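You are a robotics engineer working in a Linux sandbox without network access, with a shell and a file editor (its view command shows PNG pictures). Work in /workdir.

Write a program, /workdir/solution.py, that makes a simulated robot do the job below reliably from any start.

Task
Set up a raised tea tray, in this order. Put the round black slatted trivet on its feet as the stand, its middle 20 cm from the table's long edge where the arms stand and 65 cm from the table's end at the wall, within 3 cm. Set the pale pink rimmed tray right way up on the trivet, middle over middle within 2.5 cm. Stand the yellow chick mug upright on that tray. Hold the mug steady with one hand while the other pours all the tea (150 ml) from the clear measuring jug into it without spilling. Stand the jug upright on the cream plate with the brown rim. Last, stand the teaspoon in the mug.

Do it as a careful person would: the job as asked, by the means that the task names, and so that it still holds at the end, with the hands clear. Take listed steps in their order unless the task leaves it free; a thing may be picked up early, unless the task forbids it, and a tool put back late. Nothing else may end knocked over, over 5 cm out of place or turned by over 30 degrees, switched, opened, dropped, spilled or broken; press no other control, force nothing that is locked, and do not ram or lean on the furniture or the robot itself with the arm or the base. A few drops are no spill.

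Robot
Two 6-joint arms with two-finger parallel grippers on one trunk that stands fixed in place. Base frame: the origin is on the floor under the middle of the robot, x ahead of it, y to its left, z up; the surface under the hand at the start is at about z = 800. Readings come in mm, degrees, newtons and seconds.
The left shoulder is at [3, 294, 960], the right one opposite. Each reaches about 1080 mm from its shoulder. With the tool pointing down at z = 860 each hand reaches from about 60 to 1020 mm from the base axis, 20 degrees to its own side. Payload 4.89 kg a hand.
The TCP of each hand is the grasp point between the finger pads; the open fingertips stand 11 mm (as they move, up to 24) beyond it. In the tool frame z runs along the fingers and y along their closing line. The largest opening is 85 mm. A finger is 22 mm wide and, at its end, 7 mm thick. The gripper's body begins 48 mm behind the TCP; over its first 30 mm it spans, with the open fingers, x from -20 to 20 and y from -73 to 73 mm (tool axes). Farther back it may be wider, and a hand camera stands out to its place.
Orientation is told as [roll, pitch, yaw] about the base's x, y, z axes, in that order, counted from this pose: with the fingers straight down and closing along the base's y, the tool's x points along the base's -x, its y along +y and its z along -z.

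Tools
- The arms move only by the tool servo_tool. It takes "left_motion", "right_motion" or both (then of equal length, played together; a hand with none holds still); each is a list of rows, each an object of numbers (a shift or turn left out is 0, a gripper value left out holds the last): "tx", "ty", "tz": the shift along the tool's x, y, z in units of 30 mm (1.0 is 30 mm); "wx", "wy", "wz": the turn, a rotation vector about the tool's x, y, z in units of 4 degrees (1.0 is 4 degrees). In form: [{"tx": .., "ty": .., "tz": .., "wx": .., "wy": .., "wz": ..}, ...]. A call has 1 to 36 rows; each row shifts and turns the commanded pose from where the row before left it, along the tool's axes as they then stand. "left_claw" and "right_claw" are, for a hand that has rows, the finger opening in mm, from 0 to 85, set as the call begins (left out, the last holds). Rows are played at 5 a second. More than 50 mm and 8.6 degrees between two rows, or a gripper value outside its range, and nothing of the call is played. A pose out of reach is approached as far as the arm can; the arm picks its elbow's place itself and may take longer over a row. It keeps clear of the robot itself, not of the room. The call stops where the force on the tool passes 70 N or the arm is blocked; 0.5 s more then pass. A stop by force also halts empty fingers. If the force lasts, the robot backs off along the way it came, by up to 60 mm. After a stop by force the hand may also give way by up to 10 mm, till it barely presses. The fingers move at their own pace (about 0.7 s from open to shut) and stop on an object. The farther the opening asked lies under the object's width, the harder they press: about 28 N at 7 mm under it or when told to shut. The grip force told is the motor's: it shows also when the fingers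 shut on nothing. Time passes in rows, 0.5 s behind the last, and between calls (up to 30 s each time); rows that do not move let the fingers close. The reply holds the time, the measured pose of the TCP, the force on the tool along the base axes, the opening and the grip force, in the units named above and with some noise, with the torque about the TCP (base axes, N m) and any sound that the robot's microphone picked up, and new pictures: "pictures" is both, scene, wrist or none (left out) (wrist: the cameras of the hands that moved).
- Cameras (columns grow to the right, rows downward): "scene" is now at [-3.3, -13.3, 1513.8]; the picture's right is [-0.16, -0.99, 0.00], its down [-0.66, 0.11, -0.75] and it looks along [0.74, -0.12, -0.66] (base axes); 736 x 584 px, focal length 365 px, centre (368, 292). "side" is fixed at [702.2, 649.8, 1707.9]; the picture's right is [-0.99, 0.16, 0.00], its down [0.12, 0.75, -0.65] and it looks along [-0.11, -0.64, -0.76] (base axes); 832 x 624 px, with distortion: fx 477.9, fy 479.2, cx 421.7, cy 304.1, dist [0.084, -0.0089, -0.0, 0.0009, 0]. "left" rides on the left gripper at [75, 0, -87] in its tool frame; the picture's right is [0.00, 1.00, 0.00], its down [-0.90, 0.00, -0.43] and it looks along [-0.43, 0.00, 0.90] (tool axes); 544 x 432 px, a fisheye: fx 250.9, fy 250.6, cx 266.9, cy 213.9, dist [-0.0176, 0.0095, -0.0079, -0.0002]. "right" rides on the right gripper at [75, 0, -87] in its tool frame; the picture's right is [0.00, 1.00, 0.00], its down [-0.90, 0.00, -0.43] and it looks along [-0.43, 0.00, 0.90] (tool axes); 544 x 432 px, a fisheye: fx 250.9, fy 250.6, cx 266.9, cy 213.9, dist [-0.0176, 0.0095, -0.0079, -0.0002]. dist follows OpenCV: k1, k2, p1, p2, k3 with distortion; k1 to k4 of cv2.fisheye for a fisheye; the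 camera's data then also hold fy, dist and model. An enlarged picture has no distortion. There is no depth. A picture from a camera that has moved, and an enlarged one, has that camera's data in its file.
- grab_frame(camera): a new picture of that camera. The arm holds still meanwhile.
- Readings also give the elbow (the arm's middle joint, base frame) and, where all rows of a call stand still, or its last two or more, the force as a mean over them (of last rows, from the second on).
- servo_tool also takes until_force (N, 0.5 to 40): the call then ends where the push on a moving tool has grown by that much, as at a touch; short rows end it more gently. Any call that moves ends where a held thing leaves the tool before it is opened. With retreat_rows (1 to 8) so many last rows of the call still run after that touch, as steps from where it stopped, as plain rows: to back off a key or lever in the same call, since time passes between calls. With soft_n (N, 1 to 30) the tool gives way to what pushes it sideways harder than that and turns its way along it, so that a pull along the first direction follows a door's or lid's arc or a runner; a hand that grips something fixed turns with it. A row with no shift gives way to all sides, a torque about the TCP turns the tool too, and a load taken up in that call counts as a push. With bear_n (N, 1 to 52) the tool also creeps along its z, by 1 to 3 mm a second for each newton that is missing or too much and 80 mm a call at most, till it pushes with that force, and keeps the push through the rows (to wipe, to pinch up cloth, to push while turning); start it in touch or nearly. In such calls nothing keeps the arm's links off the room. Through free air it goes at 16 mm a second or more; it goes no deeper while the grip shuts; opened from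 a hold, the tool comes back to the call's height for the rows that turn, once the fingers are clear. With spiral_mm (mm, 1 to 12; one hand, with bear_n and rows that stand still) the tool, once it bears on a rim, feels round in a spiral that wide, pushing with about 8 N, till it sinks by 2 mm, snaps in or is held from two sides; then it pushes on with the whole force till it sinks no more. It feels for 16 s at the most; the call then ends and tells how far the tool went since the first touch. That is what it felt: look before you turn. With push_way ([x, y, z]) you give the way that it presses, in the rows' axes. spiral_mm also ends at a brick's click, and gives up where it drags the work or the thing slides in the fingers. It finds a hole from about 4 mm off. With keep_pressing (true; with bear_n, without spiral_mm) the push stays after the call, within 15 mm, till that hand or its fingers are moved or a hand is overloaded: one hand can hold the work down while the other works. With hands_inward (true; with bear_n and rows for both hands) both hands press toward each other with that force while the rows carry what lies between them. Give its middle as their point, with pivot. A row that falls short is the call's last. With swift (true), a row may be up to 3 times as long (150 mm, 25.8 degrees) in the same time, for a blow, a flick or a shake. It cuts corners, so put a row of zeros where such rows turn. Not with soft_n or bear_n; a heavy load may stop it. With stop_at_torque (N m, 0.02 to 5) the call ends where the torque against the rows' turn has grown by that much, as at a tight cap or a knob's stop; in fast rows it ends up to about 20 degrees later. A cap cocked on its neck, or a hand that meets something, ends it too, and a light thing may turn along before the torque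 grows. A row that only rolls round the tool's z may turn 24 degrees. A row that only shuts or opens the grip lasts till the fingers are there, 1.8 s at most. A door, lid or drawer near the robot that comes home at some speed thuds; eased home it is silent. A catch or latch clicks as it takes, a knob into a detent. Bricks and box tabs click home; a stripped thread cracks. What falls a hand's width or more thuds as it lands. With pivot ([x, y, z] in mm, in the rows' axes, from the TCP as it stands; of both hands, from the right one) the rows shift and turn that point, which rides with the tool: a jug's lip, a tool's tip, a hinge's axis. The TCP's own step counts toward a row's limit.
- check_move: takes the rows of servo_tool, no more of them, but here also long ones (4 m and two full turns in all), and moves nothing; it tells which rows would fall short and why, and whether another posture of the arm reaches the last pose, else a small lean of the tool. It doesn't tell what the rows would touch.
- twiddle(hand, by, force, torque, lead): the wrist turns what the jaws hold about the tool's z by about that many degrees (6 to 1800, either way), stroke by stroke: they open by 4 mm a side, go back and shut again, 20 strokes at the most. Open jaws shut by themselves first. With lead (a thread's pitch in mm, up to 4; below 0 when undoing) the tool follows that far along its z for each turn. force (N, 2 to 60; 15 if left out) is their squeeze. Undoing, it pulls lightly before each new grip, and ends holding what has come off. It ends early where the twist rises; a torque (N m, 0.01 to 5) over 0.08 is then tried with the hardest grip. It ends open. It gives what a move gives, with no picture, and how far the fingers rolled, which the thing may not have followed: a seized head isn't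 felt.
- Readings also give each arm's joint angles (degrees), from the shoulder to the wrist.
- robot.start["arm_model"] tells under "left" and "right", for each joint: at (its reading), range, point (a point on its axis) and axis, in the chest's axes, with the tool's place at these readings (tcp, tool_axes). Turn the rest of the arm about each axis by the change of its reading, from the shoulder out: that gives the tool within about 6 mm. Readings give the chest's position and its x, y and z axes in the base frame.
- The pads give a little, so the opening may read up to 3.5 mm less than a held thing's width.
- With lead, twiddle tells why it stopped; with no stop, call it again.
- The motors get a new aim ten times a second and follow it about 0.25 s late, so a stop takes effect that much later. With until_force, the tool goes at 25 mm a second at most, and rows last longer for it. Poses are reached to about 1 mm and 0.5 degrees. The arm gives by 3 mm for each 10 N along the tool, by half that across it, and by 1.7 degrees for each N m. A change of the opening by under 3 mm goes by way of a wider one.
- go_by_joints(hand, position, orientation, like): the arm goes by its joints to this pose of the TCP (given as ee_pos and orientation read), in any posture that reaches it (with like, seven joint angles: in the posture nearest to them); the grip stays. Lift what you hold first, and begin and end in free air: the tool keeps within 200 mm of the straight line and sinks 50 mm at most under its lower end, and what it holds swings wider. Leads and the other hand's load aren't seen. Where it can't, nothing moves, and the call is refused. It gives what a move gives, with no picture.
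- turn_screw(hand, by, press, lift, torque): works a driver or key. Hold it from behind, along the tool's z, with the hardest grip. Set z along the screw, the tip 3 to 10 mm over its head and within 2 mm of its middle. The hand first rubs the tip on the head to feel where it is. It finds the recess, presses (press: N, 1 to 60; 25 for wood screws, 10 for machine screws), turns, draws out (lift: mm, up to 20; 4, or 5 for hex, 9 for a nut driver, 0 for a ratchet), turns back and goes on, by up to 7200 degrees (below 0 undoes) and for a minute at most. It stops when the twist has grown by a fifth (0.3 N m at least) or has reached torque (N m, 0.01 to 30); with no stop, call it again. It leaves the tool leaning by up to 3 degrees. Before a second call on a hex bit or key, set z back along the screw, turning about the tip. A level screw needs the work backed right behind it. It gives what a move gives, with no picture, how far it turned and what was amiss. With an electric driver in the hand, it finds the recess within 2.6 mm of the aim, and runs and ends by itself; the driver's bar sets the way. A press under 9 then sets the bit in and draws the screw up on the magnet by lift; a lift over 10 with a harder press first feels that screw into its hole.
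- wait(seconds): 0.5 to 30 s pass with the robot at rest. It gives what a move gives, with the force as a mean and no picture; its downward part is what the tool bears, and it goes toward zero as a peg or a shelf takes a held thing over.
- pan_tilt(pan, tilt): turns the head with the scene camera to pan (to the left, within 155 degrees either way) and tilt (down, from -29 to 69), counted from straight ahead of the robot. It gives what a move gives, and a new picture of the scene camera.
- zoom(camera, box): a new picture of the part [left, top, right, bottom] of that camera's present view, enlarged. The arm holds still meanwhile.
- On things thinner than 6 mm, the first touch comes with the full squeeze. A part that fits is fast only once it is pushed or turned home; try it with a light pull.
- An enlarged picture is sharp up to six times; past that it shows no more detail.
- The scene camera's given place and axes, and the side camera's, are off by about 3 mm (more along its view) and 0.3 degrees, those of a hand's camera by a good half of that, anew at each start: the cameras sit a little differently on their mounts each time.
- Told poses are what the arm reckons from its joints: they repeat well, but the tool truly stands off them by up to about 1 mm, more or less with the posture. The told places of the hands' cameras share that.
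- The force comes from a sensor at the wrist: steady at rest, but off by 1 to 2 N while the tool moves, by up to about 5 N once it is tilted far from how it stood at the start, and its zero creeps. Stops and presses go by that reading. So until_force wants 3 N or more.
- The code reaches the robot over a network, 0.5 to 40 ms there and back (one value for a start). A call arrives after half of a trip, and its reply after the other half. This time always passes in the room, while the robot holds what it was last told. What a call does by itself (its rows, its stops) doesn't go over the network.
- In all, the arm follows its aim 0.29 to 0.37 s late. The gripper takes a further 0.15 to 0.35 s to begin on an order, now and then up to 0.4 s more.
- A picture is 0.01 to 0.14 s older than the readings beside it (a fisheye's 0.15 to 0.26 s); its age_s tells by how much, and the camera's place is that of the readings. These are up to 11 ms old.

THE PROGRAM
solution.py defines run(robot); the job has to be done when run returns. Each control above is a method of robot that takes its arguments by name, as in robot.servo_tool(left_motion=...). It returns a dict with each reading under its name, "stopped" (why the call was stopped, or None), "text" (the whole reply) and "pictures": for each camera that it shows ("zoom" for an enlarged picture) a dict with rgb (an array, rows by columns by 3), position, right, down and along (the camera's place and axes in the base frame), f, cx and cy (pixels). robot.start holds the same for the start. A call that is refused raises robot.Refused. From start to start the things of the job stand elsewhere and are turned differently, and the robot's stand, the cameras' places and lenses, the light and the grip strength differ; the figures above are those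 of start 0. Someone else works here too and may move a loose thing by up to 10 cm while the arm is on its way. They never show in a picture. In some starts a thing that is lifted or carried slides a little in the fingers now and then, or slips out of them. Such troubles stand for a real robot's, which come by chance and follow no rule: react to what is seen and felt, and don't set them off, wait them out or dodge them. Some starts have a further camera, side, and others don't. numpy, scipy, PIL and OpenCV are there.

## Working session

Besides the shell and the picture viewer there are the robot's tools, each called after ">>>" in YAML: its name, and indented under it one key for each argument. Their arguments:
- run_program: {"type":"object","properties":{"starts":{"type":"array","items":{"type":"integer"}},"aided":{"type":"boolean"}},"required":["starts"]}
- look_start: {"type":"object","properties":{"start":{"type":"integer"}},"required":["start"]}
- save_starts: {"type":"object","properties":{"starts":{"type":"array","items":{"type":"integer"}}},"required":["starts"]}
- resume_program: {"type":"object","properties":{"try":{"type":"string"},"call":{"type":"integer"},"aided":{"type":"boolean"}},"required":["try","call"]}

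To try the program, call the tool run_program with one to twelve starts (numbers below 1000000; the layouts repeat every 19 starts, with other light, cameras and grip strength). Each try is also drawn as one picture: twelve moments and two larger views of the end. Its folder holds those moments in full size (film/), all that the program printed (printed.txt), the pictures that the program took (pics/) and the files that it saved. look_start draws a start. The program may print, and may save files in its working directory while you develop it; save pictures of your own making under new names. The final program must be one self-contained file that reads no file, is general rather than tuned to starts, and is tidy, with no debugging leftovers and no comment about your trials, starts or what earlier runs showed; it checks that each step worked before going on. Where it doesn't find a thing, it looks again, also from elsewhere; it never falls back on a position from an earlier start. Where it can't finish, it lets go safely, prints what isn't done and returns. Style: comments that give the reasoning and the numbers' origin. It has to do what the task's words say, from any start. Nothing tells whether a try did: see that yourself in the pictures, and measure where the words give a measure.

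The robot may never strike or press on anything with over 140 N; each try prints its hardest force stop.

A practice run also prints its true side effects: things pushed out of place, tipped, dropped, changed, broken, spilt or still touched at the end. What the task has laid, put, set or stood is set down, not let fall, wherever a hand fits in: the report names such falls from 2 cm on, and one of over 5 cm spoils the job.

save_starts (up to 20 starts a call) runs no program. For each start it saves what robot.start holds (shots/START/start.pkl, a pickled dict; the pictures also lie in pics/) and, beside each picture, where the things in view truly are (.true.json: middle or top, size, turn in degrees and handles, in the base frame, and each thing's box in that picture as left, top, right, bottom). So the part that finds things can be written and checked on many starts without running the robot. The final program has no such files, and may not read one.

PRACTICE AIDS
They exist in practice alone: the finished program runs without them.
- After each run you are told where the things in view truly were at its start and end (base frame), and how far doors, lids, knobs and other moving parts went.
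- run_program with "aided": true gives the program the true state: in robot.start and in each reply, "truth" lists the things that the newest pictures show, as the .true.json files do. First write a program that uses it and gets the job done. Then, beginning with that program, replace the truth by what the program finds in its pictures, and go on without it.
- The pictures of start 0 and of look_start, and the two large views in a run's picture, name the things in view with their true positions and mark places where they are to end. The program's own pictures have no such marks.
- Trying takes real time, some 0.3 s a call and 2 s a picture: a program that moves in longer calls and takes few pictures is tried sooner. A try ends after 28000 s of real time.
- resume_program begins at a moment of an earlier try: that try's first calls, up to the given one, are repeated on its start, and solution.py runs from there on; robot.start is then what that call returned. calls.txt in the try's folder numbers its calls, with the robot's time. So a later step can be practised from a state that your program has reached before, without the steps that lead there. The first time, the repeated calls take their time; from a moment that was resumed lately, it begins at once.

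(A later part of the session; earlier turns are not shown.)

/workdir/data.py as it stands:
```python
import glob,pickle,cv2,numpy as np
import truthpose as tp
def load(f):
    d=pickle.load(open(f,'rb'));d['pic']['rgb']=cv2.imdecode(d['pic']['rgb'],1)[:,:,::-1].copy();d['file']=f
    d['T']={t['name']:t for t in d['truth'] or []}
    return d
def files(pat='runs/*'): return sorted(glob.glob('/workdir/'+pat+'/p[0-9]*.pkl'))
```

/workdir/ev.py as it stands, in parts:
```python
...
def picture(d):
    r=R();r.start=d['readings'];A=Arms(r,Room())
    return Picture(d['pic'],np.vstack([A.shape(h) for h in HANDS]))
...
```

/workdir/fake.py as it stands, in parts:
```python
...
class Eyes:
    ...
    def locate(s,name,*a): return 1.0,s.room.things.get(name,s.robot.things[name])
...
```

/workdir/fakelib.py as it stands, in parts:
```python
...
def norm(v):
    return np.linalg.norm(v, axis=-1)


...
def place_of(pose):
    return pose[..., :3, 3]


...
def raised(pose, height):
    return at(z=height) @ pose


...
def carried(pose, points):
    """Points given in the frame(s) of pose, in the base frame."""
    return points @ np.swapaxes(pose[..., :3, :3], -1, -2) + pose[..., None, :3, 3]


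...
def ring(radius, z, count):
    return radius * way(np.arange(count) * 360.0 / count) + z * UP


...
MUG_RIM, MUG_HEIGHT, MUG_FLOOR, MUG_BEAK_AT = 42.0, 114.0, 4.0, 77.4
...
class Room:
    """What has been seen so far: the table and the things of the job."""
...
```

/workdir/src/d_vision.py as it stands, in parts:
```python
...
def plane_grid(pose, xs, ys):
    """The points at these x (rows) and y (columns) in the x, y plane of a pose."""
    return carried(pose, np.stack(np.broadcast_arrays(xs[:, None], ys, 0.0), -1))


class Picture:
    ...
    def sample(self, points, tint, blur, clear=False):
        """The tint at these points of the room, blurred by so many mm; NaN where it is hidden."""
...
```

View /workdir/view/a.png

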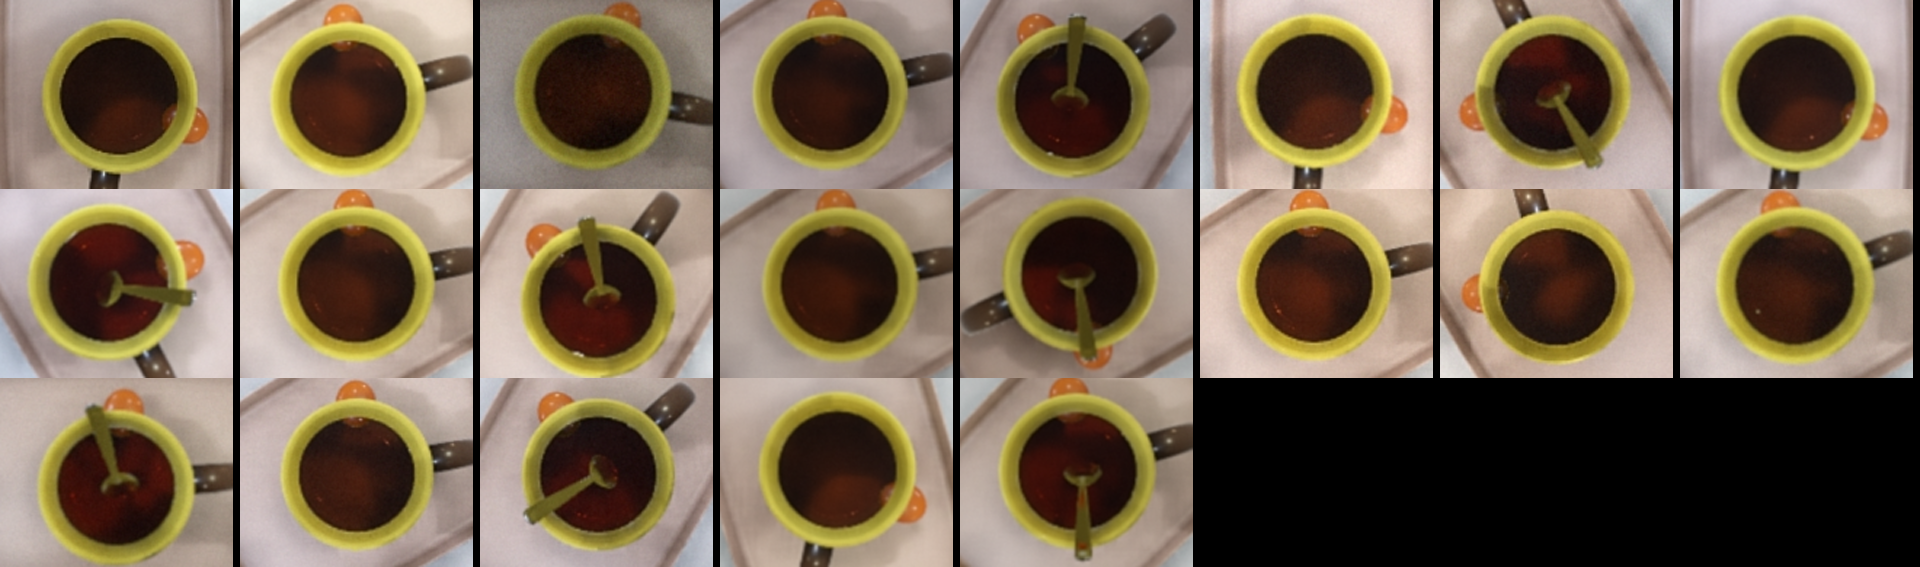

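```bash
cd /workdir; cat > t21.py <<'E'
import pickle
from ev import *
for f in data.files('runs/*'):
    d=pickle.load(open(f,'rb'))
    if 'state' in d and 'look_down' in d['where'] and d['note'][0]=='mug' and d['state']['emptied']:
        d=data.load(f);picture_=P=picture(d);room=Room();room.corner=d['state']['corner'];room.things=dict(d['state']['things']);E=Eyes(None,None,room)
        mug=E.locate('mug',P,place_of(room.things['mug']),220)[1]
        offsets=np.arange(-30.0, 31.0)
        mouth = plane_grid(raised(mug, MUG_HEIGHT), offsets, offsets).reshape(-1, 3)
        surface = mouth + (mouth - P.eye) * 85.0 / (P.eye[2] - mouth[0, 2])
        inside = (norm((mouth - place_of(mug))[:, :2]) < 30.0) & (norm((surface - place_of(mug))[:, :2]) < 38.0)
        G=np.array([0,1.,0])
        rim = np.nanmedian(P.sample(carried(mug, ring(MUG_RIM - 3.0, MUG_HEIGHT, 60))[None], G, 0.7))
        g=P.sample(mouth[None], G, 0.7)[0, inside]
        tea=np.nanmedian(g);x=(g-tea)/(rim-tea)
        sp=d['T'].get('teaspoon')
        print(f[14:],sp and sp['centre'][2],'rim-tea %.2f'%(rim-tea),np.round([np.mean(x>k) for k in (.2,.3,.4,.5)],3),np.round(np.nanpercentile(x,[95,97,99]),2))
E
python t21.py
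```

```text
015_start12/p139_right.pkl 807.0 rim-tea 1.71 [0.003 0.    0.    0.   ] [0.17 0.18 0.19]
015_start2/p129_right.pkl 807.0 rim-tea 1.58 [0. 0. 0. 0.] [0.08 0.08 0.1 ]
015_start7/p143_right.pkl 807.0 rim-tea 1.62 [0. 0. 0. 0.] [0.08 0.1  0.14]
018_start100/p108_right.pkl 807.0 rim-tea 1.67 [0. 0. 0. 0.] [0.07 0.07 0.09]
018_start100/p134_right.pkl 892.0 rim-tea 1.79 [0.132 0.107 0.091 0.073] [0.6  0.63 0.66]
018_start102/p124_right.pkl 807.0 rim-tea 1.69 [0.008 0.    0.    0.   ] [0.16 0.17 0.19]
018_start102/p184_right.pkl 893.0 rim-tea 1.71 [0.131 0.109 0.093 0.079] [0.62 0.72 0.76]
018_start103/p124_right.pkl 807.0 rim-tea 1.67 [0.006 0.003 0.    0.   ] [0.17 0.18 0.19]
018_start103/p186_right.pkl 892.0 rim-tea 1.77 [0.135 0.115 0.098 0.078] [0.6  0.62 0.68]
018_start104/p107_right.pkl 807.0 rim-tea 1.61 [0. 0. 0. 0.] [0.07 0.08 0.1 ]
018_start104/p133_right.pkl 892.0 rim-tea 1.73 [0.143 0.121 0.104 0.087] [0.64 0.67 0.7 ]
018_start105/p133_right.pkl 807.0 rim-tea 1.65 [0. 0. 0. 0.] [0.08 0.09 0.09]
018_start105/p177_right.pkl 892.0 rim-tea 1.81 [0.143 0.119 0.103 0.084] [0.64 0.66 0.73]
018_start106/p138_right.pkl 807.0 rim-tea 1.59 [0.001 0.    0.    0.   ] [0.08 0.09 0.1 ]
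018_start106/p194_right.pkl 807.0 rim-tea 1.63 [0.001 0.    0.    0.   ] [0.13 0.13 0.16]
018_start107/p126_right.pkl 807.0 rim-tea 1.63 [0.003 0.002 0.    0.   ] [0.08 0.09 0.11]
018_start107/p170_right.pkl 892.0 rim-tea 1.81 [0.143 0.125 0.106 0.089] [0.65 0.68 0.71]
018_start108/p124_right.pkl 807.0 rim-tea 1.62 [0.001 0.    0.    0.   ] [0.08 0.08 0.1 ]
018_start108/p150_right.pkl 891.0 rim-tea 1.78 [0.139 0.119 0.099 0.084] [0.67 0.74 0.76]
018_start109/p124_right.pkl 807.0 rim-tea 1.67 [0.015 0.    0.    0.   ] [0.19 0.19 0.21]
018_start109/p168_right.pkl 893.0 rim-tea 1.83 [0.131 0.11  0.092 0.071] [0.56 0.61 0.67]
```

```bash
cd /workdir; grep -n -i -E "tray|##" runs/018_start101/log.txt | cut -c1-230 | sed -n 8,70p
```

```text
23:      ## locate trivet 0.62 at [272.6, 222.5, 800.0] yaw 0.0 err 7.3 mm 176.0 deg
24:      ## locate trivet None
25:      ## locate tray 0.57 at [332.3, -178.1, 800.0] yaw -89.8 err 6.2 mm -179.8 deg
26:      ## locate tray 0.75 at [330.4, -181.2, 800.0] yaw -89.8 err 5.9 mm -179.8 deg
27:      ## locate tray None
28:      ## locate mug 0.54 at [498.4, -525.0, 800.0] yaw 57.5 err 2.6 mm 2.9 deg
29:      ## locate mug None
30:      ## locate mug None
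31:      ## locate jug None
32:      ## locate jug 0.44 at [626.3, 103.9, 800.0] yaw -125.0 err 4.5 mm 0.0 deg
33:      ## locate jug 0.34 at [623.8, 98.7, 800.0] yaw -158.8 err 4.2 mm -33.8 deg
34:      ## locate spoon 0.44 at [656.1, -293.9, 800.0] yaw 64.5 err 4.2 mm -171.5 deg
35:      ## locate spoon 0.48 at [648.6, -294.4, 800.0] yaw -121.1 err 7.4 mm 2.9 deg
36:      ## locate spoon None
39:      ## locate trivet 0.64 at [279.2, 216.3, 800.0] yaw 0.0 err 2.7 mm 176.0 deg
42:      ## recheck trivet [0.34 0.  ] True False known at [279.2, 216.3, 800.0] yaw 0.0 err 2.7 mm 176.0 deg
45:      ## recheck trivet [0.27 0.  ] True False known at [279.2, 216.3, 800.0] yaw 0.0 err 2.7 mm 176.0 deg
48:      ## recheck trivet [0.27 0.  ] True False known at [279.2, 216.3, 800.0] yaw 0.0 err 2.7 mm 176.0 deg
57:      ## locate trivet 0.65 at [374.7, 72.0, 800.0] yaw 0.0 err 2.1 mm 179.0 deg
58: 25   52.7 tray>measure>look_down>travel>park>travel l n17 [298.8, 451.4, 1270.0] [-0.1, -0.1, -0.2] F[0.5, 0.5, -0.1] M[-0.04, 0.05, 0.02] gap 85.1 0.1
59: 26   55.3 tray>measure>look_down>travel r n10 [379.2, -181.2, 1036.3] [-0.1, 15.5, -0.1] F[0.1, -0.6, 0.9] M[0.09, -0.03, -0.03] gap 85.1 0.0
60: 27   55.3 tray>measure>look_down>from_hand
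61:      ## locate tray 0.72 at [333.5, -184.0, 800.0] yaw 89.2 err 2.7 mm -0.8 deg
62: 28   58.4 tray>move>take>close_on>travel>park>travel r n10 [300.1, -350.1, 1269.9] [0.1, 0.0, 0.2] F[0.0, 0.0, 0.2] M[0.0, -0.01, -0.01] gap 85.1 0.0
63: 29   64.1 tray>move>take>close_on>travel l n25 [211.8, -166.5, 899.2] [15.2, -9.7, -93.3] F[-0.7, 0.5, 0.8] M[-0.01, -0.01, 0.0] gap 85.1 0.1
64: 30   66.9 tray>move>take>close_on>set_fingers l n8 [212.0, -166.6, 899.3] [15.2, -9.7, -93.3] F[-0.9, 0.3, 1.1] M[-0.02, -0.01, 0.01] gap 22.1 0.2
65: 31   66.9 tray>move>take>close_on>reach_for>from_hand
66:      ## recheck tray [0.64 0.36] True False known at [333.5, -184.0, 800.0] yaw 89.2 err 2.7 mm -0.8 deg
67: 32   70.2 tray>move>take>close_on>reach_for>feel l n11 [220.9, -173.9, 865.9] [15.2, -9.7, -93.3] F[-1.4, -0.1, 1.2] M[0.07, -0.08, 0.04] gap 22.1 0.1
68: 33   70.2 tray>move>take>close_on>reach_for>from_hand
69:      ## recheck tray [0.51 0.38] True False known at [333.5, -184.0, 800.0] yaw 89.2 err 2.7 mm -0.8 deg
70: 34   73.4 tray>move>take>close_on>reach_for>feel l n11 [229.6, -179.7, 832.7] [15.2, -9.8, -93.3] F[-1.6, 0.1, 1.2] M[0.04, -0.12, 0.05] gap 22.1 0.0
71: 35   73.4 tray>move>take>close_on>reach_for>from_hand
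72:      ## recheck tray [0.42 0.42] True False known at [333.5, -184.0, 800.0] yaw 89.2 err 2.7 mm -0.8 deg
73: 36   76.5 tray>move>take>close_on>set_fingers l n8 [229.5, -179.7, 833.0] [15.2, -9.8, -93.2] F[-1.1, 0.5, 1.9] M[-0.21, -0.04, -0.02] gap 3.1 27.9
74:        small tray ([334.0, -183.0, 810.0], 90.0, 0, [800.0, 820.0])
75: 37   78.4 tray>move>take l n6 [229.8, -180.1, 851.1] [14.9, -9.8, -93.2] F[-1.6, 0.8, -0.7] M[-0.07, 0.05, 0.0] gap 3.1 27.4
76:        small tray ([334.0, -185.0, 819.0], 89.0, 5, [799.0, 838.0])
77:      @@ tray off [-2.0, -1.0, -9.0] tilt 5 (supposed 0) gap 3.1 low 799.0
78: 38   82.1 tray>move>set_down>carry l n17 [266.1, 49.4, 883.2] [15.1, -9.9, -92.6] F[-2.2, 0.3, 0.7] M[0.01, -0.2, 0.05] gap 0.0 24.4 STOP stopped in row 16 (left hand): the held thing left the tool | stopped in row 16 (left ha
79:        small tray ([356.0, -43.0, 825.0], 87.0, 6, [799.0, 851.0])
80:      @@ tray off [-90.0, 13.0, -36.0] tilt 6 (supposed 0) gap 0.0 low 799.0
82:      @@ tray off [-90.0, 13.0, -36.0] tilt 6 (supposed 0) gap 22.1 low 799.0
84: 41   89.3 tray>measure>look_down>travel l n8 [344.9, 4.4, 1053.9] [0.0, 15.6, -120.2] F[-1.1, 0.2, -0.2] M[-0.02, -0.12, -0.02] gap 84.8 0.0
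85: 42   89.3 tray>measure>look_down>from_hand
86:      ## locate tray 0.57 at [356.7, -38.7, 800.0] yaw 87.6 err 4.3 mm 0.6 deg
87: 43   91.5 tray>measure>look_down>travel l n5 [332.3, -82.0, 1035.6] [-0.1, 15.6, -120.2] F[-1.0, 0.2, -0.1] M[0.01, -0.11, 0.0] gap 84.8 0.1
88: 44   91.5 tray>measure>look_down>from_hand
89:      ## locate tray 0.48 at [356.7, -37.5, 800.0] yaw -92.4 err 5.6 mm -179.4 deg
90: 45   93.9 tray>move>take>close_on>travel l n7 [235.5, -32.2, 898.2] [14.8, -0.1, -92.3] F[-1.1, 0.0, 0.5] M[0.06, -0.08, 0.02] gap 84.8 0.0
91: 46   97.1 tray>move>take>close_on>set_fingers l n8 [235.6, -32.4, 898.3] [14.8, 0.0, -92.4] F[-1.1, -0.1, 1.0] M[0.06, -0.07, 0.01] gap 22.4 0.0
92: 47   97.1 tray>move>take>close_on>reach_for>from_hand
93:      ## recheck tray [0.43 0.34] True False known at [356.7, -37.5, 800.0] yaw -92.4 err 5.6 mm -179.4 deg
94: 48  100.6 tray>move>take>close_on>reach_for>feel l n11 [244.8, -32.9, 864.0] [14.8, -0.1, -92.4] F[-2.1, 0.4, 0.3] M[-0.02, -0.22, 0.0] gap 22.4 0.1
95: 49  100.6 tray>move>take>close_on>reach_for>from_hand
96:      ## recheck tray [0.4  0.35] True False known at [356.7, -37.5, 800.0] yaw -92.4 err 5.6 mm -179.4 deg
97: 50  103.7 tray>move>take>close_on>reach_for>feel l n11 [253.0, -34.0, 834.9] [14.9, 0.0, -92.4] F[-1.3, 0.0, 2.3] M[-0.03, -0.2, -0.02] gap 22.7 0.2 STOP stopped in row 11 (left hand): touch
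98:        small tray ([357.0, -42.0, 827.0], 88.0, 6, [798.0, 856.0])
99: 51  106.0 tray>move>take>close_on>set_fingers l n8 [252.9, -34.0, 834.8] [14.9, 0.0, -92.4] F[-1.4, 0.4, 2.5] M[-0.07, -0.22, -0.02] gap 22.7 0.8
100: 52  108.0 tray>move>take>close_on l n7 [235.1, -31.5, 897.8] [14.8, 0.0, -92.4] F[-1.5, 0.5, 0.4] M[-0.04, -0.15, -0.02] gap 22.4 0.0
101:        small tray ([356.0, -43.0, 825.0], 87.0, 6, [799.0, 851.0])
102: 53  110.1 tray>measure>look_down>travel l n7 [331.5, -79.3, 1036.1] [0.1, 15.2, -120.1] F[-0.6, 0.2, -0.7] M[0.04, -0.1, -0.01] gap 85.1 0.0
103: 54  110.1 tray>measure>look_down>from_hand
```

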